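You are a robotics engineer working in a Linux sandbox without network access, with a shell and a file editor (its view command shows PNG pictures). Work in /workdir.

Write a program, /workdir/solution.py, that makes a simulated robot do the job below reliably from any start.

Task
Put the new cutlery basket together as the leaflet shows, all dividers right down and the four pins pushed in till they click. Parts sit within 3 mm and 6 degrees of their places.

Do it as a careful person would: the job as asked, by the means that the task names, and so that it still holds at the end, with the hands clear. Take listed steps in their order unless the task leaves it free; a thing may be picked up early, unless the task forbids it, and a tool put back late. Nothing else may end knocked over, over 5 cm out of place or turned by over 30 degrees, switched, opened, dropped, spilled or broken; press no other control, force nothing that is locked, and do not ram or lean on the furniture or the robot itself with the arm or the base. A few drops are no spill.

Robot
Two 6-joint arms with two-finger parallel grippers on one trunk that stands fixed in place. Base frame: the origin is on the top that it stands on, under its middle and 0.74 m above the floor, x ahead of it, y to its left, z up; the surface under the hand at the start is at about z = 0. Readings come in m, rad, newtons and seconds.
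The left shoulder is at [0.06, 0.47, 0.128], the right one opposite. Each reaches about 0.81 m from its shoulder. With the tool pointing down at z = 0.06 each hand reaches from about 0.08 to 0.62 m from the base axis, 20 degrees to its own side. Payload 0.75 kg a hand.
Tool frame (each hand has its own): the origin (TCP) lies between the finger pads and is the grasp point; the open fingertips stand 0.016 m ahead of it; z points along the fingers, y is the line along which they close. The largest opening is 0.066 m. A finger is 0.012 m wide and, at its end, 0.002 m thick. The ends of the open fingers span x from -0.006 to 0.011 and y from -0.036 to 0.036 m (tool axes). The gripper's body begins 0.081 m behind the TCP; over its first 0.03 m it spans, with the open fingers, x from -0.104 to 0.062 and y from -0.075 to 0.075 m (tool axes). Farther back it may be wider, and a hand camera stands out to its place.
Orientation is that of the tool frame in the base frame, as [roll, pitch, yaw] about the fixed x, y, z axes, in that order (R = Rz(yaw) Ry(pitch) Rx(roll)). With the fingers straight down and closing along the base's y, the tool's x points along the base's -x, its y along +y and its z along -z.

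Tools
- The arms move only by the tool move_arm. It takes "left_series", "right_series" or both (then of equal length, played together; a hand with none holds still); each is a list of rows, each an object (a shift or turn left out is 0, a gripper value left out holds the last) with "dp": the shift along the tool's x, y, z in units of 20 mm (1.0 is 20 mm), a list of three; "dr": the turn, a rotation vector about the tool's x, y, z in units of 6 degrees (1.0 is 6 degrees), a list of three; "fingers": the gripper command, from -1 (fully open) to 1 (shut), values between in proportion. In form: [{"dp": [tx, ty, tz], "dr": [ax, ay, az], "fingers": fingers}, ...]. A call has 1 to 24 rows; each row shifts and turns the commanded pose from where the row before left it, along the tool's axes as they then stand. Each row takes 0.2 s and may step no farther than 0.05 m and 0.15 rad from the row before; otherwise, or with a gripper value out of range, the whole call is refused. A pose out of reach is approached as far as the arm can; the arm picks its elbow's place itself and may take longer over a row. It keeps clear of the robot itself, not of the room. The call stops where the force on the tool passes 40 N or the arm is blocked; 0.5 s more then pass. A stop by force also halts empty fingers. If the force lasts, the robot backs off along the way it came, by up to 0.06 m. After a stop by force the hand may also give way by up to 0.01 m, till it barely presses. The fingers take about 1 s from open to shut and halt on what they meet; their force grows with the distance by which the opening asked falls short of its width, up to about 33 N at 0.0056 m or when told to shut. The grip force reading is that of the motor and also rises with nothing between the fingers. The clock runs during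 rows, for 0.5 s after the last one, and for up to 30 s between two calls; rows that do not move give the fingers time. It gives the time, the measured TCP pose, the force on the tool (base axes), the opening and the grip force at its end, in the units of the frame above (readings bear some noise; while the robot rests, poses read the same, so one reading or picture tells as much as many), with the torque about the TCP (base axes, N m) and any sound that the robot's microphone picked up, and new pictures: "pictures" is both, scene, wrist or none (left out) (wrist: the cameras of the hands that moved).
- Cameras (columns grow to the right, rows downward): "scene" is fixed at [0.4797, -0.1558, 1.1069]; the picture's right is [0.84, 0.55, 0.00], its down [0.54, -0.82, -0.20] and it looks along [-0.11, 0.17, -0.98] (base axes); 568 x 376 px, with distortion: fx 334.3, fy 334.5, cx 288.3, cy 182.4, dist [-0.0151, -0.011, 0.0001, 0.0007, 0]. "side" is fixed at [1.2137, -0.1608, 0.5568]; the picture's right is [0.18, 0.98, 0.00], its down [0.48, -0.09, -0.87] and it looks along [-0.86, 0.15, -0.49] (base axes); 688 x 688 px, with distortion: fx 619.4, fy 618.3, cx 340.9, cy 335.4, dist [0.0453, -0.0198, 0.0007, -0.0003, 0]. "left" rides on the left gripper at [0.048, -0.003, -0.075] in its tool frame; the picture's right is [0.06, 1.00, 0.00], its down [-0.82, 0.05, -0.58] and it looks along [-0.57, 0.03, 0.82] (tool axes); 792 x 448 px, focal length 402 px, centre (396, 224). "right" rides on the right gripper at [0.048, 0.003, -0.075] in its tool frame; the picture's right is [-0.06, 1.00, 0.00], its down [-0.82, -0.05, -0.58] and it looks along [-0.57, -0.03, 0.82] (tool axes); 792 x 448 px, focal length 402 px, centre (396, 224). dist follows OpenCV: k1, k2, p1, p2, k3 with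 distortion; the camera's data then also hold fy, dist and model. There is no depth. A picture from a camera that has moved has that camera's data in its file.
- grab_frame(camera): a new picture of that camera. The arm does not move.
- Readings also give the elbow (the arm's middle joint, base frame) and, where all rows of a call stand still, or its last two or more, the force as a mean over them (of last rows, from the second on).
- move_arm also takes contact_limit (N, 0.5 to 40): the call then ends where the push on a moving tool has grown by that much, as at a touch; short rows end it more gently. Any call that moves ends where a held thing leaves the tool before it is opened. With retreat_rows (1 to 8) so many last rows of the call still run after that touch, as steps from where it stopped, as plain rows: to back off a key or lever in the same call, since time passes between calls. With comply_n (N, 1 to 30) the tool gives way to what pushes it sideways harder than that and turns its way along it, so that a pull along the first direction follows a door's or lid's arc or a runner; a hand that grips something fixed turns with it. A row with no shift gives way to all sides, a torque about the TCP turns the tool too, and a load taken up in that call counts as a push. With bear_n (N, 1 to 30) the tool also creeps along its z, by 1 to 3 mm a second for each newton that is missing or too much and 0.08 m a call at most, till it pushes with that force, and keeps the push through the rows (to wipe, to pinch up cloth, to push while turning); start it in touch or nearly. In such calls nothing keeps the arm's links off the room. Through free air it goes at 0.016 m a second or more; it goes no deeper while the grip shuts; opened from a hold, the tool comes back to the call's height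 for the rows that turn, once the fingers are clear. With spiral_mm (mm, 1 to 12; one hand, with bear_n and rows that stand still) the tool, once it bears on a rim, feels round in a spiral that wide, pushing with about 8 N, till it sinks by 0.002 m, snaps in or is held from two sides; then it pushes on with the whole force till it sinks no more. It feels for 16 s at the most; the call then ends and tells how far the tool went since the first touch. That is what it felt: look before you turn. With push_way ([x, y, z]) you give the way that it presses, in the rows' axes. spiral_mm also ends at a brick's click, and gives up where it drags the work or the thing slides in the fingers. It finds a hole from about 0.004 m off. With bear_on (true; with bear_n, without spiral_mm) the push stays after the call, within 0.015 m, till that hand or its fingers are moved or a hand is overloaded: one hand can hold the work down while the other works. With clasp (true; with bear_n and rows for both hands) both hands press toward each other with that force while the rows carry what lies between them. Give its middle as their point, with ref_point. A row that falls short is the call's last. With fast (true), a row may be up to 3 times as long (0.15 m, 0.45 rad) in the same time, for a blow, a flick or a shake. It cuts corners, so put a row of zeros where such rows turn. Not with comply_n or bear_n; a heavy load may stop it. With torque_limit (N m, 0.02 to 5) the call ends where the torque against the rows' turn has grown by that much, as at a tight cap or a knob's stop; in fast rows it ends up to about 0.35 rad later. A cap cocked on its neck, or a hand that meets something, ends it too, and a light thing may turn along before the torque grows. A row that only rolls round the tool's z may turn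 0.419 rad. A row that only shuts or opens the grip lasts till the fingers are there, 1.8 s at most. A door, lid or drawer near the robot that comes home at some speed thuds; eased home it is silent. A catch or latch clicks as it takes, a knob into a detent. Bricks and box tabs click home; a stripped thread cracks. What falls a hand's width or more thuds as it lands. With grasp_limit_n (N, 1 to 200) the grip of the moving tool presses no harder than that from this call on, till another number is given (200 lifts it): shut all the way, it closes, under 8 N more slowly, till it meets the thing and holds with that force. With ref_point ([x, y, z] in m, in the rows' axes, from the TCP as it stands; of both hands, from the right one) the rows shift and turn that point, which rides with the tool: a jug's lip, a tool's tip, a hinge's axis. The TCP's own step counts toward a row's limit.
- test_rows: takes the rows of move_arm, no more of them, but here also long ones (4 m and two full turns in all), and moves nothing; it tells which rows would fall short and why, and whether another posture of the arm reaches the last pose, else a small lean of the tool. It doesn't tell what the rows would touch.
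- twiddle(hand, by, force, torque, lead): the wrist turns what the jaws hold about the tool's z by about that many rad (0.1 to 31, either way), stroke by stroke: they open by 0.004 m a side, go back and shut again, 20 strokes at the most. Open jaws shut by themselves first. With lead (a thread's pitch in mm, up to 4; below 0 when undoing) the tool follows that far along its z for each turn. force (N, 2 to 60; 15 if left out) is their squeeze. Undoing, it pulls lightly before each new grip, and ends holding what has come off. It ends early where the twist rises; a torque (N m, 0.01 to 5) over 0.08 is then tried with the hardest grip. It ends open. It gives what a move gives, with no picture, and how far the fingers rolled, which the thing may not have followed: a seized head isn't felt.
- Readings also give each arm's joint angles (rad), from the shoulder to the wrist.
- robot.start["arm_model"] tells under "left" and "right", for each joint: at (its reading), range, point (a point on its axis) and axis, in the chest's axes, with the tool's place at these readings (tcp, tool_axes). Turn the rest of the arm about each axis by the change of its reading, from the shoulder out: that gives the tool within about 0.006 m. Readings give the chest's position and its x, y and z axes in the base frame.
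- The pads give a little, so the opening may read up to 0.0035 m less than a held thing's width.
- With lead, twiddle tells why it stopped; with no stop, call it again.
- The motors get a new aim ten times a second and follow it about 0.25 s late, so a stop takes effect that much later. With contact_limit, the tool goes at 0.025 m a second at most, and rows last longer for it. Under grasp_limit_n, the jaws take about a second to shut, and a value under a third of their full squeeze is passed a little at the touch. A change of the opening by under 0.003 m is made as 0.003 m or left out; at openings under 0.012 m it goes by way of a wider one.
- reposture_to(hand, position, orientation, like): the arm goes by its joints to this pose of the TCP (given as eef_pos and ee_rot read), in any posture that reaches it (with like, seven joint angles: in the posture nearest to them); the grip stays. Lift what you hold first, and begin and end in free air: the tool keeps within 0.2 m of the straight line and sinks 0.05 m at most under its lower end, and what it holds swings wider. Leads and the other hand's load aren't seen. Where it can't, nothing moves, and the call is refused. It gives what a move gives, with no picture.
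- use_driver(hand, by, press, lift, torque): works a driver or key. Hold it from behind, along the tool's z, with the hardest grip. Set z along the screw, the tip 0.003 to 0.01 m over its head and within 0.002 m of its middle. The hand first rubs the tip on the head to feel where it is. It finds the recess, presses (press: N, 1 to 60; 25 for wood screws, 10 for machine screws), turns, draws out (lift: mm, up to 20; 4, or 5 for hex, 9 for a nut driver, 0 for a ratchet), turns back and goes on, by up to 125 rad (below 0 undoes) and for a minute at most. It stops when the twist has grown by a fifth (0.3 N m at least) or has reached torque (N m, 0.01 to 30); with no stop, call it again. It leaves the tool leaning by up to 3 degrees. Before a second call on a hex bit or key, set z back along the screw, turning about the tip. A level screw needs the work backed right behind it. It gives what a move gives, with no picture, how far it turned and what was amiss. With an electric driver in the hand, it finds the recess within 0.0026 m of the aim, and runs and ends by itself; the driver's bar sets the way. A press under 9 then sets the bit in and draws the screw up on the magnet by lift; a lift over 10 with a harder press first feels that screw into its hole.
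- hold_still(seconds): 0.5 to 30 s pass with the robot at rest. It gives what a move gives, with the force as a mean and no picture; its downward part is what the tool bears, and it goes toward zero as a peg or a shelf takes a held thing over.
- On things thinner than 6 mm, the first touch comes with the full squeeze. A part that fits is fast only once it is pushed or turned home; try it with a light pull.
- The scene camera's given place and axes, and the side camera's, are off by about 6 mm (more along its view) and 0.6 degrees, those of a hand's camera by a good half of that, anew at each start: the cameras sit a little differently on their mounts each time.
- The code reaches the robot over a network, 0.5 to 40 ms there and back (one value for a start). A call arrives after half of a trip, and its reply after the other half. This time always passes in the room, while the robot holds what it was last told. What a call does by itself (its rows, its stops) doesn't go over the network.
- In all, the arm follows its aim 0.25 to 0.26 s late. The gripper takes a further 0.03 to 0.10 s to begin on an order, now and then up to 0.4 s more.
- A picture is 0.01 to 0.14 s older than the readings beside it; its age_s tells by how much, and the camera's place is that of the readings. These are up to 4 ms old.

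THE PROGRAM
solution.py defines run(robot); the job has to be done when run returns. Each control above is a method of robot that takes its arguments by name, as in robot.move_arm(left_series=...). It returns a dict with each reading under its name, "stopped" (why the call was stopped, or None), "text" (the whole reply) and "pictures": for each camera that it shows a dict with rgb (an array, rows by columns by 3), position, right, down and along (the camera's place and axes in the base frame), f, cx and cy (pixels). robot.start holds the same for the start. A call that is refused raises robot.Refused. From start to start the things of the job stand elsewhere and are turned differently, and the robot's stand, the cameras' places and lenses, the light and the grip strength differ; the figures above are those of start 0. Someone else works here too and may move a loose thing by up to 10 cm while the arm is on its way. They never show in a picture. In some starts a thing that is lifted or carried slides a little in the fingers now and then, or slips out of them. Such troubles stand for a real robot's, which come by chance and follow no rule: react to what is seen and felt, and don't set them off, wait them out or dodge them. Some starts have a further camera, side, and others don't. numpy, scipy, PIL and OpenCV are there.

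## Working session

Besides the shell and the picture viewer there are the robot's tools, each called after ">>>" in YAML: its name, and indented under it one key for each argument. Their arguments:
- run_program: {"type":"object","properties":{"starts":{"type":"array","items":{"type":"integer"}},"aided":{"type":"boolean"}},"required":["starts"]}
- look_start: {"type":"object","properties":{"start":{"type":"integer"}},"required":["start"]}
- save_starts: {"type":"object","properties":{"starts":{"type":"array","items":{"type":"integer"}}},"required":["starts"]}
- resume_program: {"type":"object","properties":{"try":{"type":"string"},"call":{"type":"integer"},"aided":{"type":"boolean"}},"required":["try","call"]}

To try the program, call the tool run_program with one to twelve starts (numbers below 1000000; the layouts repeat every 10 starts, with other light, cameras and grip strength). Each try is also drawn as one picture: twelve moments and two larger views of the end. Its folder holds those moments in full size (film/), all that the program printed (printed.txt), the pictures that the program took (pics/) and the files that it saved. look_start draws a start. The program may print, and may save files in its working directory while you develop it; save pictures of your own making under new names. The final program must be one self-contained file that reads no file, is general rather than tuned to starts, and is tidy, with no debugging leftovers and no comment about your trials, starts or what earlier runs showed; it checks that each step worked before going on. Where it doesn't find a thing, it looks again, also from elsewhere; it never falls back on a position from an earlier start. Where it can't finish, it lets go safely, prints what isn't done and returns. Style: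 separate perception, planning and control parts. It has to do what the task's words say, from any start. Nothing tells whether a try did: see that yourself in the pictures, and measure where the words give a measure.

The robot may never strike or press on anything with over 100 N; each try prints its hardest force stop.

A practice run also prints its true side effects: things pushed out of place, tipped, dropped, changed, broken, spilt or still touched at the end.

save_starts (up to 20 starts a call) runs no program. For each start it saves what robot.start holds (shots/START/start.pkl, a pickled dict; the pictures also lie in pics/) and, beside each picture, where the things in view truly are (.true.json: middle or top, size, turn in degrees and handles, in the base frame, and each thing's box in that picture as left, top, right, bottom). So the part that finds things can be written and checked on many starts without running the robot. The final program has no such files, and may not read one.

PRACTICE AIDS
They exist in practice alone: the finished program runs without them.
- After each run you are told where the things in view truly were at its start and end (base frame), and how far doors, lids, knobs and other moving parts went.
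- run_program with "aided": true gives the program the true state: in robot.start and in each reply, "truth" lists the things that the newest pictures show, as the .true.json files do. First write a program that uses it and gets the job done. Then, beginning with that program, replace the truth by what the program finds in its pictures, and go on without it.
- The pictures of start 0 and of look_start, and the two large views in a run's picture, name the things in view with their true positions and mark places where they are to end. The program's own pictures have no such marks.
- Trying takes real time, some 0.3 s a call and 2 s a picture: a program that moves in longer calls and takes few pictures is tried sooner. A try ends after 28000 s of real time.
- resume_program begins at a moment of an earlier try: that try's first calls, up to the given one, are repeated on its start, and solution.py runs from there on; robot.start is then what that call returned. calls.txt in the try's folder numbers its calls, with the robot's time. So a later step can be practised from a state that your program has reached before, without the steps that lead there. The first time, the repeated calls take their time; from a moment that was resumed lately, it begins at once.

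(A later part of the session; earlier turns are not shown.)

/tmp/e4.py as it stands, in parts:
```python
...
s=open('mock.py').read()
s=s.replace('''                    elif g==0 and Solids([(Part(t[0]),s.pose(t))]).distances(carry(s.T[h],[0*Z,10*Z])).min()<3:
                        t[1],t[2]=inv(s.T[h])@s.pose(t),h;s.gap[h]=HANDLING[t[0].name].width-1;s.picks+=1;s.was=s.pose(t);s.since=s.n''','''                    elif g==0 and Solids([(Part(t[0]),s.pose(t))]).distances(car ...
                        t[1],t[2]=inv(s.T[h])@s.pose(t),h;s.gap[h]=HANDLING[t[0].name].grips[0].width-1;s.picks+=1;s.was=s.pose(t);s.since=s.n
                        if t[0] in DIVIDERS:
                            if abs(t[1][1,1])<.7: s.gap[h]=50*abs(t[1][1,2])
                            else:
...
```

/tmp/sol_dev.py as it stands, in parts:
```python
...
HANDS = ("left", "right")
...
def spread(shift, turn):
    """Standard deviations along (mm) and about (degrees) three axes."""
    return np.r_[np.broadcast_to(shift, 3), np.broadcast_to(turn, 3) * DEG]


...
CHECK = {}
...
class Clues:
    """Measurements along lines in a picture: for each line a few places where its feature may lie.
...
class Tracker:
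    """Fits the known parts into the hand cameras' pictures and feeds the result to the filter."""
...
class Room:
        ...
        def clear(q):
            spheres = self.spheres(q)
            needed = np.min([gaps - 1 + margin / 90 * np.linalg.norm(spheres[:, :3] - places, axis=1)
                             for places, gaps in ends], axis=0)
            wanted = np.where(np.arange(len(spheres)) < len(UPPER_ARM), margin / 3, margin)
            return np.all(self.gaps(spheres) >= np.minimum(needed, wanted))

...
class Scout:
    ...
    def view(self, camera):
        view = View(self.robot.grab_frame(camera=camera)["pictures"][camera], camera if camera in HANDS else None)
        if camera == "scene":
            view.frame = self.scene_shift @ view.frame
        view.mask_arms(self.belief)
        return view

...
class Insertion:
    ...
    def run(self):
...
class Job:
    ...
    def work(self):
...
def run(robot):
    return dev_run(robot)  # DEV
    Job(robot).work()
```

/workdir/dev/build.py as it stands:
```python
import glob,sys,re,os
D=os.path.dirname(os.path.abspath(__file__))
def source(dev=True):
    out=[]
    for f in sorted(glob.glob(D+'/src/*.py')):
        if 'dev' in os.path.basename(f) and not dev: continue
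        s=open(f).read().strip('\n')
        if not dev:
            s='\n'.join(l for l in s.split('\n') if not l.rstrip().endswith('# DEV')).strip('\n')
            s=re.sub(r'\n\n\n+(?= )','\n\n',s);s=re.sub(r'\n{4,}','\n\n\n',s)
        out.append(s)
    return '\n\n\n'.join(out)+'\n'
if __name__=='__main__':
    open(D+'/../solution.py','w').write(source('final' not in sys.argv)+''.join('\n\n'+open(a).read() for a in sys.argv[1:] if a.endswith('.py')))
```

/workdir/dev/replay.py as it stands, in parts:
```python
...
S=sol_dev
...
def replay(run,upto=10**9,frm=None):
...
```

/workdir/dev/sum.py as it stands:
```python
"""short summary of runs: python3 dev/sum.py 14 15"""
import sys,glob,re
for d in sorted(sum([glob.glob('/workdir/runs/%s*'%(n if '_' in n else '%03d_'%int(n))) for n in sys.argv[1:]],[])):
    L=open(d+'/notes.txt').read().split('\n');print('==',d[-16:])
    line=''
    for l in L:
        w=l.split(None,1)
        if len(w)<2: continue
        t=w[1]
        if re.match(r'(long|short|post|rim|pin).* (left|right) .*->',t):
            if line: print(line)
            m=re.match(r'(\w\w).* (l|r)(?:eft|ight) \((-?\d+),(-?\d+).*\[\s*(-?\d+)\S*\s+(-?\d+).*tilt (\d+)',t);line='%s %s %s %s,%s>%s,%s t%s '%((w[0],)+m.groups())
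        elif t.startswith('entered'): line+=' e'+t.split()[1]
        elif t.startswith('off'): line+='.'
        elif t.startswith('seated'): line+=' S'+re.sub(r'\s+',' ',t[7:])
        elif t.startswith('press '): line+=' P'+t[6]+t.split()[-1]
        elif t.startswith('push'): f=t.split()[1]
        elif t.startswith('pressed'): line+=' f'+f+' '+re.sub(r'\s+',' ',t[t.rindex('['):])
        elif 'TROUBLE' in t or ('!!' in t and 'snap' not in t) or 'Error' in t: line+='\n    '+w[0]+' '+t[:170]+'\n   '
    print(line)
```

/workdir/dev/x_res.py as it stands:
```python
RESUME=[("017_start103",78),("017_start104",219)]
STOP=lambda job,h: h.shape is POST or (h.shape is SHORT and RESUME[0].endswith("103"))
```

```bash
cd /workdir/dev
cat > resc.sh <<'E'
#!/bin/sh
# rescue digest of a run: resc.sh RUN [max lines]
grep -v "see \|move \|watch \|settle\|lowered\|CHECK\|off \|entered\|push \|snap\|divider \[\|^[0-9]* posts \[" /workdir/runs/$1*/notes.txt | sed 's/  */ /g; s/ divider//; s/array//' | cut -c1-140 | head -${2:-30}
E
chmod +x resc.sh; ./resc.sh 018 22; echo; ./resc.sh 019 24
```

```text
1 patch None (-26,-19,40|-135)
9 traced (-10,-26,37|0) [ 1. 74.9 66.3]
12 long right (-10,-26,37|0) -> [ 0. 51.5] tilt 33 (4, 40, ([ 20., 0., 19., 0., 180., 0.]))
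22 gripped 3.1 [-0.1 -0.2 -0.1 0. -0.1 0.1]
27 examined True [-1.5 -0.1 -2.6 -0.4 3.2 0.1]
49 seated [-0.1 0. -2.6 -0.2 0.6 0.1]
52 long left (-7,52,39|-0) -> [ 0. -51.5] tilt 11 False
64 gripped 3.1 [-0.6 0.4 0.5 -0.1 0.6 0.2]
90 seated [-0.2 1.3 0.2 1.4 -0.2 -0.1]
92 long right (-239,-28,37|-90) -> [0. 0.] tilt 10 False
103 gripped 3.1 [-0.3 0.3 1. 0.2 0.4 0.1]
129 seated [-0.4 -1.2 0.1 -1. 0.3 0.1]
132 long right (-197,-29,39|-90) -> [ 0. 51.5] tilt 0 False
140 gripped 3.1 [ 0.5 -0.4 1.1 0.1 0. -0. ]
165 seated [-1. -0.6 -2.2 -0.4 -0.6 0.1]
165 short right (-323,-29,37|-90) -> [66.5 0. ] tilt 10 False
173 gripped 3.1 [-1.3 0.1 1.2 0. -0.2 0.1]
174 stop

1 patch None (-247,-31,40|-135)
8 traced (-247,-36,29|69) [100. 0.5 -0. ]
8 short right (-247,-36,29|69) -> [-66.5 0. ] tilt 0 (50, 66, ([-26. , -9. , 0. , 0. , 127.3, 127.3]))
19 gripped 47.9 [ 0.3 0.6 4.4 -0.1 0. 0.1]
27 examined True [ 0.2 0. 4.8 0.1 0.2 -0.1]
27 handover 6.6 (-67,23,115|47) [ 76. -0. 19. -179.3 0. 15.7]
44 gripped 3.0 [ 0.3 -0.3 -0.5 -0.2 0.6 -0. ]
77 seated [-0.1 -0.7 -0.1 -0.3 0.2 0. ]
77 short right (-364,-31,36|-90) -> [-66.5 0. ] tilt 15 False
85 gripped 3.0 [-0.6 -0.4 -0.5 -0.4 0.3 -0.1]
107 seated [ 0.7 0. 0.2 0.1 0.1 -0. ]
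107 short right (-406,-30,36|-90) -> [0. 0.] tilt 10 False
114 gripped 3.0 [-1.4 0.5 -0. 0.2 -0.3 -0.1]
135 seated [ 0.7 -0. 0.1 0.1 -0.3 0. ]
135 post right (255,13,37|-134) -> [-135. 105.] tilt 30 False
145 gripped 16.7 [ 0.8 0. 1.1 -0.3 -0.3 0. ]
146 stop
```

View /workdir/runs/019_start104/film.png

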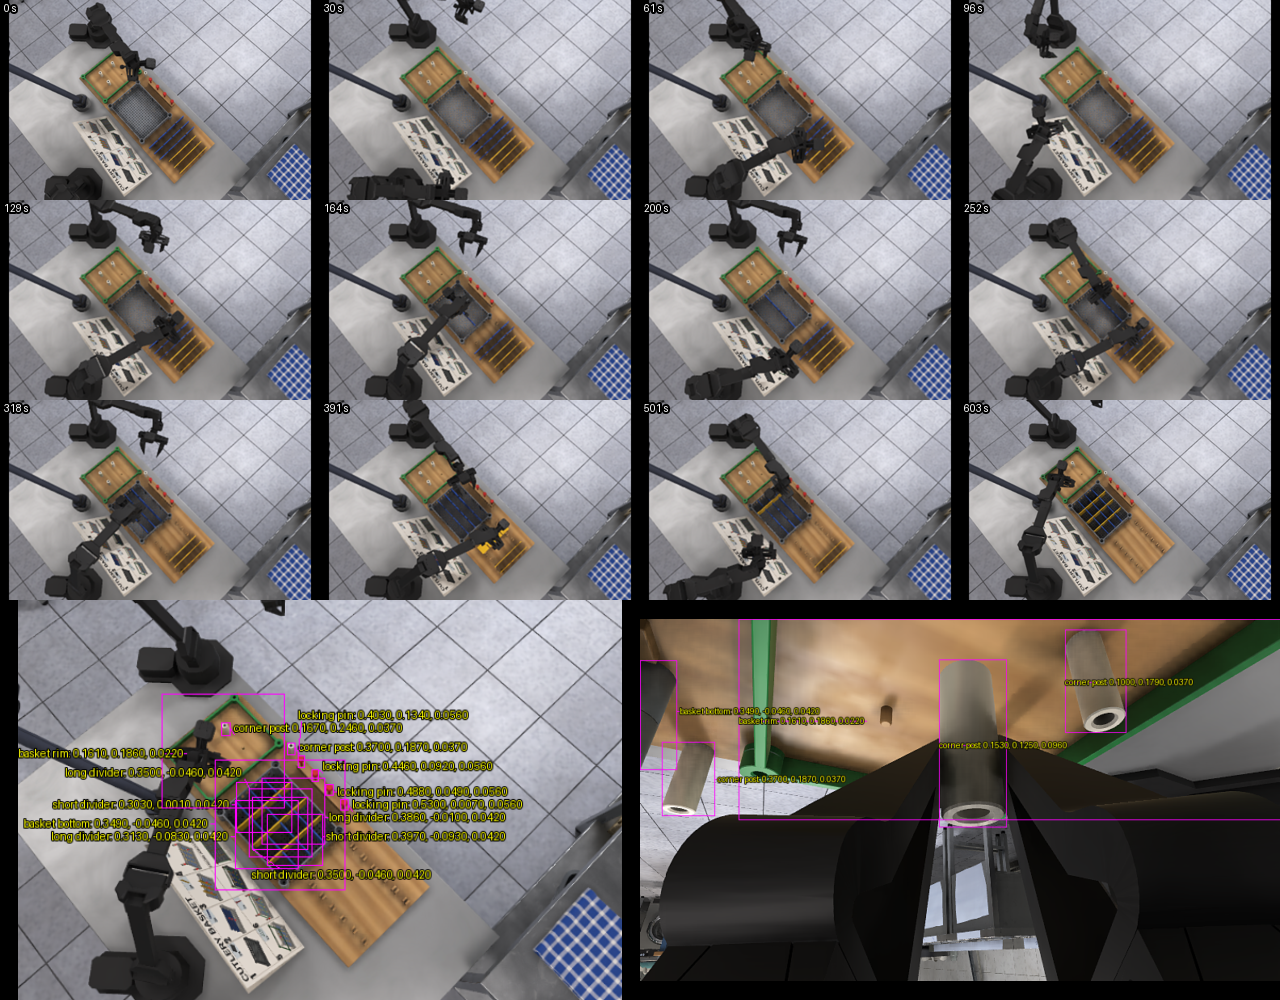

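```bash
cd /workdir/dev && python3 build.py && cp -r src old/src_020 && grep -c "" ../solution.py
```

```text
2539
```

>>> run_program:
  starts: [105,106,110,111,112,113,114,115,116,117,118,119]

```text
start 105: the program ran to its end; ended at 678 s after 485 calls; force stops 0; side effects: none; picture: runs/020_start105/film.png
truly, at the start (base frame, m): long divider middle [0.506, -0.159, 0.037], turned -135.0 degrees; long divider middle [0.535, -0.189, 0.037], turned -135.0 degrees; long divider middle [0.565, -0.219, 0.037], turned -135.0 degrees; short divider middle [0.595, -0.248, 0.037], turned -135.0 degrees; short divider middle [0.624, -0.278, 0.037], turned -135.0 degrees; short divider middle [0.654, -0.308, 0.037], turned -135.0 degrees; basket rim middle [0.161, 0.186, 0.022], turned -135.0 degrees; corner post middle [0.221, 0.193, 0.037], turned 135.0 degrees; corner post middle [0.154, 0.126, 0.037], turned 135.0 degrees; corner post middle [0.167, 0.246, 0.037], turned 135.0 degrees; corner post middle [0.1, 0.179, 0.037], turned 135.0 degrees; locking pin middle [0.53, 0.007, 0.056], turned 135.0 degrees; locking pin middle [0.488, 0.049, 0.056], turned 135.0 degrees; locking pin middle [0.445, 0.092, 0.056], turned 135.0 degrees; locking pin middle [0.403, 0.134, 0.056], turned 135.0 degrees; basket bottom middle [0.35, -0.046, 0.042], turned 135.0 degrees
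truly, at the end (base frame, m): long divider middle [0.386, -0.009, 0.042], turned 135.0 degrees; long divider middle [0.314, -0.082, 0.042], turned -45.0 degrees; long divider middle [0.35, -0.046, 0.042], turned -45.0 degrees; short divider middle [0.303, 0.002, 0.042], turned -135.0 degrees; short divider middle [0.427, -0.096, 0.071], turned -135.0 degrees; short divider middle [0.654, -0.308, 0.037], turned -135.0 degrees; basket rim middle [0.161, 0.186, 0.022], turned -135.0 degrees; corner post middle [0.221, 0.193, 0.037], turned 135.0 degrees; corner post middle [0.154, 0.126, 0.037], turned 135.0 degrees; corner post middle [0.167, 0.246, 0.037], turned 135.0 degrees; corner post middle [0.1, 0.179, 0.037], turned 135.0 degrees; locking pin middle [0.53, 0.007, 0.056], turned 135.0 degrees; locking pin middle [0.488, 0.049, 0.056], turned 135.0 degrees; locking pin middle [0.446, 0.092, 0.056], turned 135.0 degrees; locking pin middle [0.403, 0.134, 0.056], turned 135.0 degrees; cutlery basket leaflet middle [0.219, -0.272, 0.133], turned 136.0 degrees
Trouble: a long divider does not go in.
Trouble: a short divider does not go in.
Trouble: the right arm brushed against something.
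Trouble: the right arm does not reach far enough.
Trouble: the right arm does not reach far enough.
Trouble: the right arm does not reach far enough.
Trouble: the right arm does not reach far enough.
Trouble: the right arm does not reach far enough.
Trouble: the right arm does not reach far enough.
Trouble: the right arm does not reach far enough.
Trouble: the right arm does not reach far enough.
Not in place: 2 x short divider, 4 x post, 1 x rim, 4 x pin.
483   move right 15 (-307,293,358|-21) 
485 calls 169 pictures 1169 s

start 106: the program ran to its end; ended at 1080 s after 768 calls; force stops 0; side effects: none; picture: runs/020_start106/film.png
truly, at the start (base frame, m): long divider middle [0.506, -0.159, 0.037], turned -135.0 degrees; long divider middle [0.535, -0.189, 0.037], turned -135.0 degrees; long divider middle [0.565, -0.218, 0.037], turned -135.0 degrees; short divider middle [0.595, -0.248, 0.037], turned -135.0 degrees; short divider middle [0.624, -0.278, 0.037], turned -135.0 degrees; short divider middle [0.654, -0.308, 0.037], turned -135.0 degrees; basket rim middle [0.161, 0.186, 0.022], turned -135.0 degrees; corner post middle [0.221, 0.193, 0.037], turned 135.0 degrees; corner post middle [0.373, 0.194, 0.037], turned 21.0 degrees; corner post middle [0.167, 0.246, 0.037], turned 135.0 degrees; corner post middle [0.1, 0.179, 0.037], turned 135.0 degrees; locking pin middle [0.53, 0.007, 0.056], turned 135.0 degrees; locking pin middle [0.488, 0.049, 0.056], turned 135.0 degrees; locking pin middle [0.445, 0.092, 0.056], turned 135.0 degrees; locking pin middle [0.403, 0.134, 0.056], turned 135.0 degrees; basket bottom middle [0.35, -0.046, 0.042], turned 135.0 degrees
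truly, at the end (base frame, m): long divider middle [0.387, -0.01, 0.042], turned -45.0 degrees; long divider middle [0.35, -0.046, 0.042], turned -45.0 degrees; long divider middle [0.314, -0.082, 0.042], turned -45.0 degrees; short divider middle [0.303, 0.002, 0.042], turned -135.0 degrees; short divider middle [0.397, -0.093, 0.042], turned -135.0 degrees; short divider middle [0.35, -0.046, 0.042], turned -135.0 degrees; basket rim middle [0.35, -0.047, 0.116], turned -45.0 degrees; corner post middle [0.52, -0.068, 0.087], turned 0.0 degrees; corner post middle [0.18, -0.025, 0.087], turned -11.0 degrees; corner post middle [0.33, 0.124, 0.087], turned 135.0 degrees; corner post middle [0.37, -0.216, 0.087], turned -46.0 degrees; locking pin middle [0.33, 0.124, 0.094], turned 153.0 degrees; locking pin middle [0.371, -0.216, 0.094], turned 134.0 degrees; locking pin middle [0.18, -0.024, 0.094], turned -179.0 degrees; locking pin middle [0.52, -0.068, 0.094], turned -143.0 degrees; cutlery basket leaflet middle [0.186, -0.263, 0.133], turned 136.0 degrees
The basket is put together; all four pins clicked.
766   move right 22 (-307,293,358|-21) 
768 calls 205 pictures 1801 s

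start 110: the program ran to its end; ended at 1608 s after 970 calls; force stops 1, the hardest at 40 N; side effects: none; picture: runs/020_start110/film.png
truly, at the start (base frame, m): long divider middle [0.506, -0.159, 0.037], turned -135.0 degrees; long divider middle [0.535, -0.189, 0.037], turned -135.0 degrees; long divider middle [0.565, -0.219, 0.037], turned -135.0 degrees; short divider middle [0.595, -0.248, 0.037], turned -135.0 degrees; short divider middle [0.624, -0.278, 0.037], turned -135.0 degrees; short divider middle [0.654, -0.308, 0.037], turned -135.0 degrees; basket rim middle [0.161, 0.186, 0.022], turned -135.0 degrees; corner post middle [0.221, 0.193, 0.037], turned 135.0 degrees; corner post middle [0.154, 0.126, 0.037], turned 135.0 degrees; corner post middle [0.167, 0.246, 0.037], turned 135.0 degrees; corner post middle [0.1, 0.179, 0.037], turned 135.0 degrees; locking pin middle [0.53, 0.007, 0.056], turned 135.0 degrees; locking pin middle [0.488, 0.049, 0.056], turned 135.0 degrees; locking pin middle [0.445, 0.092, 0.056], turned 135.0 degrees; locking pin middle [0.403, 0.134, 0.056], turned 135.0 degrees; basket bottom middle [0.35, -0.046, 0.042], turned 135.0 degrees
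truly, at the end (base frame, m): long divider middle [0.325, 0.006, 0.042], turned -49.0 degrees; long divider middle [0.286, -0.027, 0.042], turned -49.0 degrees; long divider middle [0.247, -0.061, 0.042], turned -49.0 degrees; short divider middle [0.243, 0.023, 0.042], turned -139.0 degrees; short divider middle [0.329, -0.078, 0.042], turned -139.0 degrees; short divider middle [0.285, -0.028, 0.042], turned -139.0 degrees; basket rim middle [0.286, -0.027, 0.116], turned -49.0 degrees; corner post middle [0.294, -0.198, 0.087], turned -5.0 degrees; corner post middle [0.453, -0.061, 0.087], turned -58.0 degrees; corner post middle [0.277, 0.144, 0.087], turned 145.0 degrees; corner post middle [0.118, 0.006, 0.087], turned 151.0 degrees; locking pin middle [0.277, 0.143, 0.094], turned -180.0 degrees; locking pin middle [0.118, 0.006, 0.094], turned 116.0 degrees; locking pin middle [0.454, -0.061, 0.094], turned -139.0 degrees; locking pin middle [0.295, -0.198, 0.094], turned -153.0 degrees; cutlery basket leaflet middle [0.145, -0.28, 0.139], turned 145.0 degrees
Trouble: the right arm was stopped: stopped in row 7 (right hand): the held thing left the tool; the commanded pose is now the measured one.
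Trouble: the fingers missed a short divider.
Trouble: the right arm was stopped: stopped in row 8 (right hand): the force on the tool passed its limit at 40 N (the readings are from after the stop); the commanded pose is now the measured one.
Trouble: there is no clear way for the right arm.
Trouble: the left camera does not make out the basket.
Trouble: the right arm brushed against something.
Trouble: the right arm brushed against something.
Trouble: a post is not where it was.
Trouble: a post is not where it was.
Trouble: the left arm does not reach far enough.
Trouble: the left arm does not reach far enough.
The basket is put together; all four pins clicked.
967   move right 20 (-307,293,358|-21) 
969 calls 250 pictures 2593 s

start 111: the program ran to its end; ended at 1162 s after 836 calls; force stops 0; side effects: none; picture: runs/020_start111/film.png
truly, at the start (base frame, m): long divider middle [0.506, -0.159, 0.037], turned -135.0 degrees; long divider middle [0.535, -0.189, 0.037], turned -135.0 degrees; long divider middle [0.565, -0.219, 0.037], turned -135.0 degrees; short divider middle [0.595, -0.248, 0.037], turned -135.0 degrees; short divider middle [0.624, -0.278, 0.037], turned -135.0 degrees; short divider middle [0.654, -0.308, 0.037], turned -135.0 degrees; basket rim middle [0.161, 0.186, 0.022], turned -135.0 degrees; corner post middle [0.221, 0.193, 0.037], turned 135.0 degrees; corner post middle [0.154, 0.126, 0.037], turned 135.0 degrees; corner post middle [0.167, 0.246, 0.037], turned 135.0 degrees; corner post middle [0.1, 0.179, 0.037], turned 135.0 degrees; locking pin middle [0.53, 0.007, 0.056], turned 135.0 degrees; locking pin middle [0.488, 0.049, 0.056], turned 135.0 degrees; locking pin middle [0.445, 0.092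, 0.056], turned 135.0 degrees; locking pin middle [0.403, 0.134, 0.056], turned 135.0 degrees; basket bottom middle [0.35, -0.046, 0.042], turned 135.0 degrees
truly, at the end (base frame, m): long divider middle [0.387, -0.009, 0.042], turned -45.0 degrees; long divider middle [0.351, -0.046, 0.042], turned -45.0 degrees; long divider middle [0.314, -0.082, 0.042], turned -45.0 degrees; short divider middle [0.399, -0.093, 0.042], turned -135.0 degrees; short divider middle [0.351, -0.045, 0.042], turned -135.0 degrees; short divider middle [0.304, 0.0, 0.042], turned -135.0 degrees; basket rim middle [0.351, -0.046, 0.116], turned -45.0 degrees; corner post middle [0.181, -0.025, 0.087], turned 120.0 degrees; corner post middle [0.372, -0.216, 0.087], turned -133.0 degrees; corner post middle [0.33, 0.124, 0.087], turned 134.0 degrees; corner post middle [0.52, -0.067, 0.087], turned -49.0 degrees; locking pin middle [0.329, 0.124, 0.094], turned 136.0 degrees; locking pin middle [0.181, -0.025, 0.094], turned 120.0 degrees; locking pin middle [0.52, -0.067, 0.094], turned -113.0 degrees; locking pin middle [0.372, -0.216, 0.094], turned 180.0 degrees; cutlery basket leaflet middle [0.143, -0.266, 0.133], turned 146.0 degrees
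The basket is put together; all four pins clicked.
834   move right 22 (-307,293,358|-21) 
836 calls 239 pictures 1903 s

start 112: the simulator could not run this start; take another

start 113: the program ran to its end; ended at 1226 s after 826 calls; force stops 0; side effects: none; picture: runs/020_start113/film.png
truly, at the start (base frame, m): long divider middle [0.506, -0.159, 0.037], turned -135.0 degrees; long divider middle [0.535, -0.189, 0.037], turned -135.0 degrees; long divider middle [0.565, -0.219, 0.037], turned -135.0 degrees; short divider middle [0.595, -0.248, 0.037], turned -135.0 degrees; short divider middle [0.624, -0.278, 0.037], turned -135.0 degrees; short divider middle [0.654, -0.308, 0.037], turned -135.0 degrees; basket rim middle [0.161, 0.186, 0.022], turned -135.0 degrees; corner post middle [0.221, 0.193, 0.037], turned 135.0 degrees; corner post middle [0.154, 0.126, 0.037], turned 135.0 degrees; corner post middle [0.167, 0.246, 0.037], turned 135.0 degrees; corner post middle [0.409, 0.179, 0.025], turned -119.0 degrees; locking pin middle [0.53, 0.007, 0.056], turned 135.0 degrees; locking pin middle [0.488, 0.049, 0.056], turned 135.0 degrees; locking pin middle [0.445, 0.092, 0.056], turned 135.0 degrees; locking pin middle [0.403, 0.134, 0.056], turned 135.0 degrees; basket bottom middle [0.35, -0.046, 0.042], turned 135.0 degrees
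truly, at the end (base frame, m): long divider middle [0.313, -0.082, 0.042], turned -45.0 degrees; long divider middle [0.386, -0.009, 0.042], turned -45.0 degrees; long divider middle [0.349, -0.046, 0.042], turned -45.0 degrees; short divider middle [0.303, 0.001, 0.042], turned -135.0 degrees; short divider middle [0.396, -0.092, 0.042], turned -135.0 degrees; short divider middle [0.349, -0.045, 0.042], turned -135.0 degrees; basket rim middle [0.349, -0.046, 0.116], turned 135.0 degrees; corner post middle [0.519, -0.067, 0.087], turned 10.0 degrees; corner post middle [0.37, -0.216, 0.087], turned 90.0 degrees; corner post middle [0.18, -0.024, 0.087], turned 120.0 degrees; corner post middle [0.328, 0.124, 0.087], turned -75.0 degrees; locking pin middle [0.328, 0.124, 0.094], turned 155.0 degrees; locking pin middle [0.37, -0.216, 0.094], turned 122.0 degrees; locking pin middle [0.519, -0.067, 0.094], turned 138.0 degrees; locking pin middle [0.18, -0.025, 0.095], turned 165.0 degrees; cutlery basket leaflet middle [0.25, -0.298, 0.133], turned 139.0 degrees
Trouble: the right arm was stopped: stopped in row 6 (right hand): the held thing left the tool; the commanded pose is now the measured one.
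Trouble: a long divider is not where it was.
Trouble: the post in the fingers is not to be seen.
Trouble: the left arm was stopped: stopped in row 9 (left hand): the held thing left the tool; the commanded pose is now the measured one.
Trouble: the left arm was stopped: stopped in row 6 (left hand): the held thing left the tool; the commanded pose is now the measured one.
The basket is put together; all four pins clicked.
824   move right 22 (-307,293,358|-21) 
826 calls 231 pictures 1837 s

start 114: the simulator could not run this start; take another

start 115: the program ran to its end; ended at 967 s after 689 calls; force stops 0; side effects: none; picture: runs/020_start115/film.png
truly, at the start (base frame, m): long divider middle [0.506, -0.159, 0.037], turned -135.0 degrees; long divider middle [0.535, -0.189, 0.037], turned -135.0 degrees; long divider middle [0.565, -0.219, 0.037], turned -135.0 degrees; short divider middle [0.595, -0.248, 0.037], turned -135.0 degrees; short divider middle [0.624, -0.278, 0.037], turned -135.0 degrees; short divider middle [0.654, -0.308, 0.037], turned -135.0 degrees; basket rim middle [0.161, 0.186, 0.022], turned -135.0 degrees; corner post middle [0.221, 0.193, 0.037], turned 135.0 degrees; corner post middle [0.154, 0.126, 0.037], turned 135.0 degrees; corner post middle [0.167, 0.246, 0.037], turned 135.0 degrees; corner post middle [0.1, 0.179, 0.037], turned 135.0 degrees; locking pin middle [0.53, 0.007, 0.056], turned 135.0 degrees; locking pin middle [0.488, 0.049, 0.056], turned 135.0 degrees; locking pin middle [0.445, 0.092, 0.056], turned 135.0 degrees; locking pin middle [0.403, 0.134, 0.056], turned 135.0 degrees; basket bottom middle [0.35, -0.046, 0.042], turned 135.0 degrees
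truly, at the end (base frame, m): long divider middle [0.35, -0.046, 0.042], turned -45.0 degrees; long divider middle [0.313, -0.083, 0.042], turned -45.0 degrees; long divider middle [0.386, -0.01, 0.042], turned -45.0 degrees; short divider middle [0.303, 0.001, 0.042], turned -135.0 degrees; short divider middle [0.35, -0.046, 0.042], turned -135.0 degrees; short divider middle [0.397, -0.094, 0.042], turned -135.0 degrees; basket rim middle [0.35, -0.046, 0.116], turned -45.0 degrees; corner post middle [0.181, -0.025, 0.087], turned 120.0 degrees; corner post middle [0.371, -0.216, 0.087], turned -32.0 degrees; corner post middle [0.329, 0.124, 0.087], turned 149.0 degrees; corner post middle [0.52, -0.067, 0.087], turned -43.0 degrees; locking pin middle [0.329, 0.124, 0.094], turned 148.0 degrees; locking pin middle [0.52, -0.068, 0.094], turned 135.0 degrees; locking pin middle [0.371, -0.216, 0.095], turned 121.0 degrees; locking pin middle [0.18, -0.025, 0.094], turned 164.0 degrees; cutlery basket leaflet middle [0.217, -0.274, 0.133], turned 135.0 degrees
The basket is put together; all four pins clicked.
687   move right 22 (-307,293,358|-21) 
689 calls 190 pictures 1584 s

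start 116: the program ran to its end; ended at 649 s after 422 calls; force stops 0; side effects: none; picture: runs/020_start116/film.png
truly, at the start (base frame, m): long divider middle [0.506, -0.159, 0.037], turned -135.0 degrees; long divider middle [0.535, -0.189, 0.037], turned -135.0 degrees; long divider middle [0.565, -0.219, 0.037], turned -135.0 degrees; short divider middle [0.595, -0.248, 0.037], turned -135.0 degrees; short divider middle [0.624, -0.278, 0.037], turned -135.0 degrees; short divider middle [0.654, -0.308, 0.037], turned -135.0 degrees; basket rim middle [0.161, 0.186, 0.022], turned -135.0 degrees; corner post middle [0.221, 0.193, 0.037], turned 135.0 degrees; corner post middle [0.373, 0.194, 0.037], turned 21.0 degrees; corner post middle [0.167, 0.246, 0.037], turned 135.0 degrees; corner post middle [0.1, 0.179, 0.037], turned 135.0 degrees; locking pin middle [0.53, 0.007, 0.056], turned 135.0 degrees; locking pin middle [0.488, 0.049, 0.056], turned 135.0 degrees; locking pin middle [0.445, 0.092, 0.056], turned 135.0 degrees; locking pin middle [0.403, 0.134, 0.056], turned 135.0 degrees; basket bottom middle [0.35, -0.046, 0.042], turned 135.0 degrees
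truly, at the end (base frame, m): long divider middle [0.386, -0.009, 0.042], turned -45.0 degrees; long divider middle [0.35, -0.046, 0.042], turned -45.0 degrees; long divider middle [0.314, -0.082, 0.042], turned -45.0 degrees; short divider middle [0.303, 0.002, 0.042], turned -135.0 degrees; short divider middle [0.35, -0.045, 0.042], turned -135.0 degrees; short divider middle [0.397, -0.092, 0.042], turned -135.0 degrees; basket rim middle [0.161, 0.186, 0.022], turned -135.0 degrees; corner post middle [0.221, 0.193, 0.037], turned 135.0 degrees; corner post middle [0.373, 0.194, 0.037], turned 21.0 degrees; corner post middle [0.167, 0.246, 0.037], turned 135.0 degrees; corner post middle [0.086, 0.211, 0.021], turned -157.0 degrees; locking pin middle [0.53, 0.007, 0.056], turned 135.0 degrees; locking pin middle [0.488, 0.049, 0.056], turned 135.0 degrees; locking pin middle [0.445, 0.092, 0.056], turned 135.0 degrees; locking pin middle [0.403, 0.134, 0.056], turned 135.0 degrees; cutlery basket leaflet middle [0.186, -0.263, 0.133], turned 136.0 degrees
Trouble: there is no clear way for the right arm.
Trouble: the post in the fingers is not to be seen.
Trouble: the post in the fingers is not to be seen.
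Trouble: the post in the fingers is not to be seen.
Trouble: the post in the fingers is not to be seen.
Trouble: the post in the fingers is not to be seen.
Trouble: the post in the fingers is not to be seen.
Trouble: the post in the fingers is not to be seen.
Trouble: the post in the fingers is not to be seen.
Trouble: the post in the fingers is not to be seen.
Not in place: 4 x post, 1 x rim, 4 x pin.
419   move right 26 (-307,293,358|-21) 
422 calls 109 pictures 1012 s

start 117: the program ran to its end; ended at 992 s after 717 calls; force stops 0; side effects: none; picture: runs/020_start117/film.png
truly, at the start (base frame, m): long divider middle [0.506, -0.159, 0.037], turned -135.0 degrees; long divider middle [0.535, -0.189, 0.037], turned -135.0 degrees; long divider middle [0.565, -0.219, 0.037], turned -135.0 degrees; short divider middle [0.595, -0.248, 0.037], turned -135.0 degrees; short divider middle [0.624, -0.278, 0.037], turned -135.0 degrees; short divider middle [0.654, -0.308, 0.037], turned -135.0 degrees; basket rim middle [0.161, 0.186, 0.022], turned -135.0 degrees; corner post middle [0.221, 0.193, 0.037], turned 135.0 degrees; corner post middle [0.154, 0.126, 0.037], turned 135.0 degrees; corner post middle [0.167, 0.246, 0.037], turned 135.0 degrees; corner post middle [0.1, 0.179, 0.037], turned 135.0 degrees; locking pin middle [0.53, 0.007, 0.056], turned 135.0 degrees; locking pin middle [0.488, 0.049, 0.056], turned 135.0 degrees; locking pin middle [0.445, 0.092, 0.056], turned 135.0 degrees; locking pin middle [0.403, 0.134, 0.056], turned 135.0 degrees; basket bottom middle [0.35, -0.046, 0.042], turned 135.0 degrees
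truly, at the end (base frame, m): long divider middle [0.387, -0.009, 0.042], turned -45.0 degrees; long divider middle [0.35, -0.046, 0.042], turned -45.0 degrees; long divider middle [0.313, -0.082, 0.042], turned -45.0 degrees; short divider middle [0.398, -0.092, 0.042], turned -135.0 degrees; short divider middle [0.351, -0.045, 0.042], turned -135.0 degrees; short divider middle [0.303, 0.001, 0.042], turned -135.0 degrees; basket rim middle [0.35, -0.046, 0.116], turned -45.0 degrees; corner post middle [0.18, -0.024, 0.087], turned 119.0 degrees; corner post middle [0.371, -0.215, 0.087], turned -136.0 degrees; corner post middle [0.329, 0.125, 0.087], turned 151.0 degrees; corner post middle [0.52, -0.067, 0.087], turned 90.0 degrees; locking pin middle [0.329, 0.124, 0.094], turned 147.0 degrees; locking pin middle [0.18, -0.024, 0.094], turned 114.0 degrees; locking pin middle [0.52, -0.067, 0.094], turned -165.0 degrees; locking pin middle [0.371, -0.215, 0.094], turned -140.0 degrees; cutlery basket leaflet middle [0.16, -0.271, 0.133], turned 142.0 degrees
The basket is put together; all four pins clicked.
715   move right 22 (-307,293,358|-21) 
717 calls 200 pictures 1645 s

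start 118: the program ran to its end; ended at 985 s after 688 calls; force stops 0; side effects: none; picture: runs/020_start118/film.png
truly, at the start (base frame, m): long divider middle [0.506, -0.159, 0.037], turned -135.0 degrees; long divider middle [0.535, -0.189, 0.037], turned -135.0 degrees; long divider middle [0.565, -0.219, 0.037], turned -135.0 degrees; short divider middle [0.595, -0.248, 0.037], turned -135.0 degrees; short divider middle [0.624, -0.278, 0.037], turned -135.0 degrees; short divider middle [0.654, -0.308, 0.037], turned -135.0 degrees; basket rim middle [0.161, 0.186, 0.022], turned -135.0 degrees; corner post middle [0.376, 0.169, 0.037], turned 102.0 degrees; corner post middle [0.154, 0.126, 0.037], turned 135.0 degrees; corner post middle [0.167, 0.246, 0.037], turned 135.0 degrees; corner post middle [0.1, 0.179, 0.037], turned 135.0 degrees; locking pin middle [0.53, 0.007, 0.056], turned 135.0 degrees; locking pin middle [0.488, 0.049, 0.056], turned 135.0 degrees; locking pin middle [0.445, 0.092, 0.056], turned 135.0 degrees; locking pin middle [0.403, 0.134, 0.056], turned 135.0 degrees; basket bottom middle [0.35, -0.046, 0.042], turned 135.0 degrees
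truly, at the end (base frame, m): long divider middle [0.386, -0.009, 0.042], turned -45.0 degrees; long divider middle [0.35, -0.046, 0.042], turned -45.0 degrees; long divider middle [0.314, -0.082, 0.042], turned -45.0 degrees; short divider middle [0.304, 0.002, 0.042], turned -135.0 degrees; short divider middle [0.351, -0.045, 0.042], turned -135.0 degrees; short divider middle [0.397, -0.093, 0.042], turned -135.0 degrees; basket rim middle [0.35, -0.046, 0.116], turned -45.0 degrees; corner post middle [0.329, 0.124, 0.087], turned 104.0 degrees; corner post middle [0.371, -0.216, 0.087], turned -29.0 degrees; corner post middle [0.52, -0.067, 0.087], turned -58.0 degrees; corner post middle [0.18, -0.024, 0.087], turned 148.0 degrees; locking pin middle [0.329, 0.124, 0.094], turned 127.0 degrees; locking pin middle [0.18, -0.024, 0.094], turned 121.0 degrees; locking pin middle [0.52, -0.067, 0.095], turned -151.0 degrees; locking pin middle [0.371, -0.215, 0.094], turned 179.0 degrees; cutlery basket leaflet middle [0.21, -0.288, 0.133], turned 142.0 degrees
The basket is put together; all four pins clicked.
685   move right 25 (-307,293,358|-21) 
688 calls 189 pictures 1571 s

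start 119: the simulator could not run this start; take another
```

```bash
cd /workdir/dev
python3 sum.py 020_start105 | cut -c1-260 | head -24; echo; python3 sum.py 020_start116 | cut -c1-200 | sed -n 8,16p
```

```text
== uns/020_start105
52 lo r -194,-34>0,0 t0 ... e-6.0... e-5.9... e-7.1... e-5.7... e-5.9... e-4.4..
    159 TROUBLE a long divider does not go in 
   .. e-8.2. S[ 2.1 0.1 0.4 -0.1 -0.1 0. ]
189 lo r -236,-33>0,-51 t20 .. e-6.9. S[-0.2 -2.1 0.7 -2.9 0.2 0. ]
217 lo l -6,-5>0,-51 t10 .. e-11.0. S[-0.4 0.3 0.1 1. -0.1 -0.1]
251 lo r -278,-33>0,0 t10 .. e-7.2. S[-0.2 -1.6 -1.7 -1.9 -0.7 0. ]
292 sh r -320,-33>66,0 t10 .. e-9.0. S[ 1.2 0.7 -0. 0.1 0. -0. ]
325 sh r -362,-35>-66,0 t20 ... e-4.0.... e-6.7.... e-5.8..... e-6.2.... e-5.9..... e-8.3..
    458 TROUBLE a short divider does not go in 
   .
    468 !! ['the right upper arm leant on something, up to 24 N']
   
    468 TROUBLE the right arm brushed against something 
   
    469 !! ['the right upper arm leant on something, up to 24 N']
   
    470 !! ['the right upper arm leant on something, up to 24 N']
   
    470 TROUBLE the right arm does not reach far enough 
   
    471 !! ['the right upper arm leant on something, up to 24 N']
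   
    472 !! ['the right upper arm leant on something, up to 24 N']

246 sh r -398,-27>-66,0 t20 .. e-10.7. S[ 1.7 0.6 0.8 -0.1 -0. 0. ]
290 po r 340,20>-135,105 t50 
    309 TROUBLE there is no clear way for the right arm 
   ... e-6.9
    326 TROUBLE the post in the fingers is not to be seen 
   
    339 TROUBLE the post in the fingers is not to be seen 
   
    347 TROUBLE the post in the fingers is not to be seen 
```

```bash
cd /workdir/dev && cat ov.py pic.py replay.py | cut -c1-240; sed -n '/post right/,$p' ../runs/020_start116/notes.txt | cut -c1-150 | head -30
```

```text
"""overlays of the looks at given calls: python3 ov.py RUN CHECKPOINT CALL[l|r]... [k=zoom] [raw] [crop=half]"""
from replay import *
run,frm=sys.argv[1],int(sys.argv[2]);want=[a for a in sys.argv[3:] if a[0].isdigit()];opt=dict((a.split('=')+[1])[:2] for a in sys.argv[3:] if not a[0].isdigit())
ims=[];k=float(opt.get('k',1));half=int(opt.get('crop',0))
def h(sc,views,part,found):
    n=len(S.LOG)
    for v in views:
        if str(n) in want or '%d%s'%(n,v.hand[0]) in want:
            im=overlay(sc.tracker,v,k,parts=[part] if 'only' in opt else None,gain=float(opt.get('gain',1))) if 'raw' not in opt else cv2.resize(v.rgb*float(opt.get('gain',1)),None,fx=k,fy=k,interpolation=cv2.INTER_CUBIC)
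            if half:
                c=(v.pixels(carry(inv(v.frame),sc.belief.pose(part)[:3,3]))*k).astype(int);x=np.clip(c[0]-half,0,im.shape[1]-2*half);y=np.clip(c[1]-half,0,im.shape[0]-2*half);im=im[y:y+2*half,x:x+2*half]
            im=np.clip(im,0,255).astype(np.uint8).copy();cv2.putText(im,'%d%s'%(n,v.hand[0]),(4,16),0,.6,(255,0,0),2);ims.append(im)
S.HOOK['seen']=h
job=replay(run,max(int(a.rstrip('lr')) for a in want)+1,frm)
show(ims,int(opt.get('cols',2)),float(opt.get('s',1)))
"""raw pictures by log index: python3 pic.py RUN:IDX[,IDX..] ... [cols= s= gain= box=x0,y0,x1,y1] (next picture at or after IDX; IDXs = scene)"""
from replay import *
opt=dict(a.split('=') for a in sys.argv[1:] if '=' in a);ims=[]
for a in (a for a in sys.argv[1:] if '=' not in a):
    run,idx=a.split(':');R=Replay(glob.glob(f'/workdir/runs/{run[:3]}_start{run[3:]}')[0].split('/')[-1])
    for i in idx.split(','):
        cam={'s':'scene','l':'left','r':'right'}.get(i[-1]);i=int(i.rstrip('slr'))
        j,c=min(k for k in R.files if k[0]>=i and (k[1]==cam if cam else True));im=cv2.imread(R.files[j,c])[...,::-1]*float(opt.get('gain',1))
        if c=='scene': im=cv2.resize(im[80:360,140:460],None,fx=1.6,fy=1.6,interpolation=cv2.INTER_CUBIC)
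        im=np.clip(im,0,255).astype(np.uint8).copy();cv2.putText(im,'%s %d%s'%(run,j,c[0]),(4,16),0,.6,(255,0,0),2);ims.append(im)
show(ims,int(opt.get('cols',2)),float(opt.get('s',1)))
"""usage: from replay import *; job=replay('006_start3', upto=..., frm=checkpoint)"""
import os;os.environ['REPLAY']='1'
from lib import *
import glob
S=sol_dev
class End(BaseException): pass
class Replay:
    class Refused(Exception): pass
    def __init__(s,run,first=0,upto=10**9):
        s.d=pickle.load(open(f'/workdir/runs/{run}/log.pkl','rb'));s.start=s.d['start'];s.n=first;s.upto=upto
        files=sorted((f for f in glob.glob(f'/workdir/runs/{run}/pics/*.png') if not os.path.basename(f).startswith('000_')),key=lambda f:(int(os.path.basename(f).split('_')[0]),f))
        idx=[(i,c) for i,(n,k,r) in enumerate(s.d['log']) for c in sorted(r.get('pictures') or {})]
        s.files=dict(zip(idx,files[len(files)-len(idx):]))
    def reply(s,i):
        n,k,r=s.d['log'][i];r=dict(r)
        if r.get('pictures'): r['pictures']={c:dict(p,rgb=cv2.imread(s.files[i,c])[...,::-1].copy()) for c,p in r['pictures'].items()}
        return r
    def __getattr__(s,name):
        def call(**kw):
            if s.n>=min(s.upto,len(s.d['log'])): raise End()
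            n,k,r=s.d['log'][s.n]
            if n!=name or k.keys()!=kw.keys(): print('replay diverged at',s.n,n,name);raise End()
            s.n+=1;return s.reply(s.n-1)
        return call
def load(run,check):
    R=Replay(run);first,data=R.d['check'][check];R.n=first;rob=Logged(R);S.LOG[:]=R.d['log'][:first]
    return loads(data,rob),R
def replay(run,upto=10**9,frm=None):
    if frm is None: R=Replay(run);S.LOG[:]=[];job=Job(Logged(R))
    else: job,R=load(run,frm)
    R.upto=upto
    try: job.work()
    except End: pass
    except Exception: traceback.print_exc(limit=-3)
    return job
290 post right (340,20,36|-135) -> [-135.  105.] tilt 50 False
290   move right 25 (304,41,91|-16)
294    refit post [-0.3  0.5 -0.7 -0.2 -0.3  1.3]
294    see r po [0.79] ri8 po6
301    settle 3 [ 0.7 -0.2 -0.1  0.2  0.2  0.3]
302    see r po [0.59] ri6 po7
307    settle 4 [ 0.1 -0.4 -0.2  0.8  0.8 -0.1]
308   gripped 14.4 [ 0.4 -0.6  0.2 -0.9 -1.7 -0.6]
309 CHECKPOINT 309 725s
309 TROUBLE there is no clear way for the right arm 
310   move left 9 (313,-6,358|22)
311   move left 24 (358,-372,358|-21)
314 CHECKPOINT 314 741s
314   move right 52 (-130,108,140|71)
318    see r po [0.91] 
318    off [-1.2  0.1 36.9  0.4 -0.3 -0.2] 2.1 hold [ 0.3  0.1  3.2 -0.2  0.5  0.2]
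321    settle 2 [ 0.3  0.5  0.1 -0.1  0.2  0. ]
322    see r po [0.89] 
322    off [-0.7  0.2 15.8  0.9  0.2 -0.2] 2.1 hold [ 0.4  0.1  3.2 -0.2  0.8  0.1]
323    see r po [0.9] 
323    off [-0.8  0.1 15.8  1.   0.3 -0.2] 2.0 hold [ 0.3  0.1  3.3 -0.1  0.7  0.1]
324    entered -6.9
325    see r po [0.0] ba4
326    see r po [0.0] ba1
326 TROUBLE the post in the fingers is not to be seen 
327   move left 1 (357,-370,358|-21)
329 CHECKPOINT 329 776s
329   watch right 3.0
329   move right 30 (-95,106,300|-6)
332    see r ba [0.82] lo6 lo9 lo8 sh7 sh9 sh7 ri7 pi0 pi9 po9 po8
```

```bash
cd /workdir/dev && LOUD= python3 ov.py 020_start116 290 302 318 323 325 s=0.75 2>&1 | tail -3; sed -n '/^332/,/^350/p' ../runs/020_start116/notes.txt | cut -c1-130
```

```text
Trouble: there is no clear way for the right arm.
Trouble: the post in the fingers is not to be seen.
332    see r ba [0.82] lo6 lo9 lo8 sh7 sh9 sh7 ri7 pi0 pi9 po9 po8
332   move right 30 (-133,110,138|70)
334   watch left 5.4
334   move left 35 (119,46,282|62)
338    see lr po [0.0, 0.0] ba6 lo8 lo9 lo9 sh9 pi9
339    see r po [0.0] 
339 TROUBLE the post in the fingers is not to be seen 
340   move left 14 (305,-19,358|22)
341   move left 24 (358,-372,358|-21)
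344 CHECKPOINT 344 831s
344   move right 2 (-133,110,138|70)
346    see r po [0.0] 
347    see r po [0.0] 
347 TROUBLE the post in the fingers is not to be seen 
349 CHECKPOINT 349 838s
349   move right 2 (-133,110,138|70)
350   watch left 5.4
```

View /tmp/m.png

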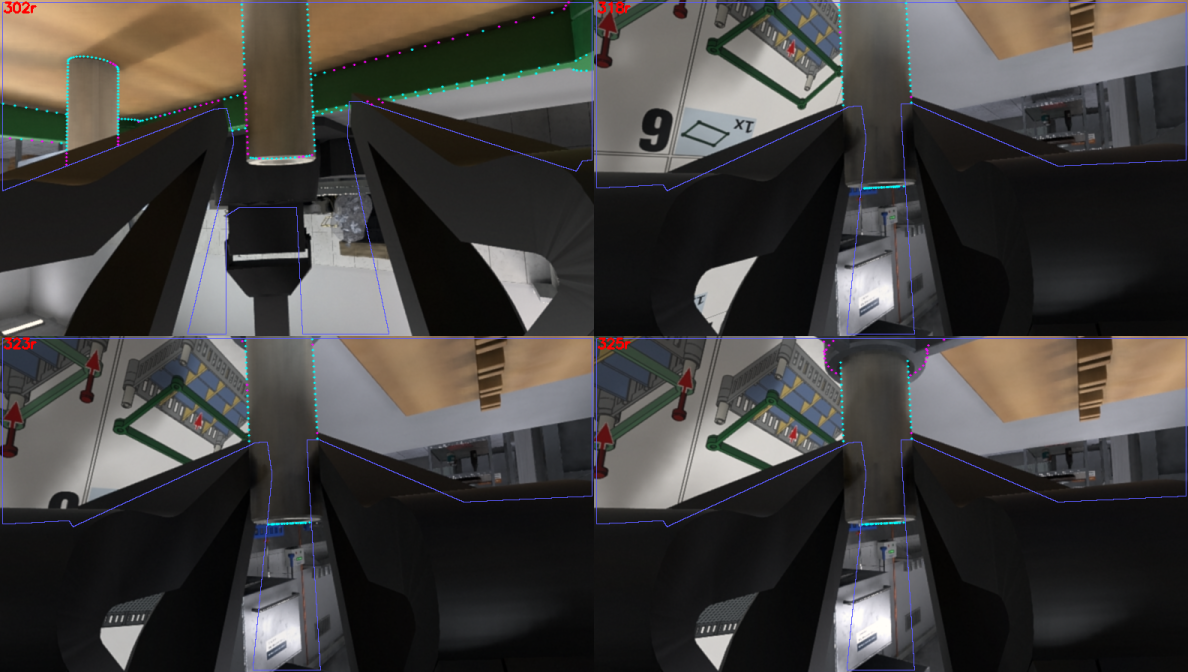

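```bash
cd /workdir/dev && cat > /tmp/d1.py <<'E'
import sys; sys.path.insert(0,'/workdir/dev')
from replay import *
of=S.Tracker.fit; oc=S.Clues.consensus; oe=S.Clues.evidence; T=[]
def cons(s,mean,cov,rng,tries=96):
    r=oc(s,mean,cov,rng,tries); T.append(('n',len(s.slopes),'clear',r[1],r[0]/spread(1,1),'sd',np.sqrt(np.diag(cov))/spread(1,1))); return r
def ev(s,*a):
    r=oe(s,*a); T.append(round(float(r[2].mean()),2)); return r
def fit(s,view,part,start=None):
    T.clear(); r=of(s,view,part,start)
    if len(S.LOG) in (323,325,338) and part.parent in HANDS: print(len(S.LOG),view.hand,r,*T)
    return r
S.Tracker.fit=fit;S.Clues.consensus=cons;S.Clues.evidence=ev
np.set_printoptions(precision=1)
replay('020_start116',339,314)
E
LOUD= python3 /tmp/d1.py 2>&1 | sed 's/array//g; s/  */ /g' | cut -c1-200; for r in 106 110 111 113 115 117 118; do grep -h "^[0-9]* post \(left\|right\)" ../runs/020_start$r/notes.txt | sed 's/^[0-9]* post //; s/False//; s/|[-0-9]*//; s/  */ /g; s/ight\|eft//; s/ilt //; s/\.//g' | tr '\n' ';'; echo; done
```

```text
323 right 0.9019135000186878 ('n', 63, 'clear', True, ([-0.1, 0. , 0. , 0. , 0.1, 0. ]), 'sd', ([0.6, 0.1, 0.3, 0.1, 0.4, 0.3])) 0.9 0.91 0.9
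325 right None ('n', 55, 'clear', False, ([-0.1, -0. , 0. , -0.1, -0.1, -0. ]), 'sd', ([1.2, 0.3, 1. , 0.4, 2. , 0.4])) 0.9
325 right None ('n', 55, 'clear', False, ([-0.9, -0. , -0.3, -0.4, -1.5, -0. ]), 'sd', ([12.2, 0.6, 12. , 1.1, 6.3, 1.1])) 0.85
Trouble: the post in the fingers is not to be seen.
338 left None
338 right None ('n', 61, 'clear', False, ([ 0.6, -0.1, -1. , -0.2, 2.2, -0.1]), 'sd', ([2.3, 0.3, 2. , 0.4, 3. , 0.4])) 0.91
338 left None
338 right None ('n', 61, 'clear', False, ([ 0.2, -0. , 0.1, -0.3, -0.1, -0. ]), 'sd', ([12.3, 0.6, 12.2, 1.1, 6.7, 1.1])) 0.81
Trouble: the post in the fingers is not to be seen.
r (339,21,35) -> [-135 105] t50 ;l (264,-75,36) -> [-135 -105] t50 ;l (158,-184,36) -> [135 105] t0 ;l (340,-75,36) -> [ 135 -105] t1 ;
r (258,18,37) -> [-135 105] t40 ;l (313,-62,37) -> [-135 105] t50 ;l (320,32,37) -> [-135 -105] t30 ;l (395,26,37) -> [135 105] t1 ;l (388,-69,37) -> [ 135 -105] t1 ;
r (265,21,36) -> [-135 105] t40 ;l (341,21,36) -> [-135 -105] t50 ;l (266,-74,36) -> [135 105] t0 ;l (342,-74,36) -> [ 135 -105] t1 ;
r (253,17,37) -> [-135 105] t20 ;l (253,-78,37) -> [-135 -105] t50 ;l (329,-78,37) -> [135 105] t1 ;l (109,-201,24) -> [ 135 -105] t0 ;
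r (256,13,37) -> [-135 105] t30 ;l (332,13,37) -> [-135 -105] t50 ;l (255,-82,37) -> [135 105] t0 ;l (331,-82,37) -> [ 135 -105] t1 ;
r (254,14,36) -> [-135 105] t30 ;r (330,13,36) -> [-135 -105] t40 ;l (253,-81,36) -> [135 105] t0 ;l (329,-82,37) -> [ 135 -105] t1 ;
r (258,14,37) -> [-135 105] t30 ;l (335,-79,37) -> [-135 -105] t50 ;l (334,16,37) -> [135 105] t0 ;l (135,-175,37) -> [ 135 -105] t0 ;
```

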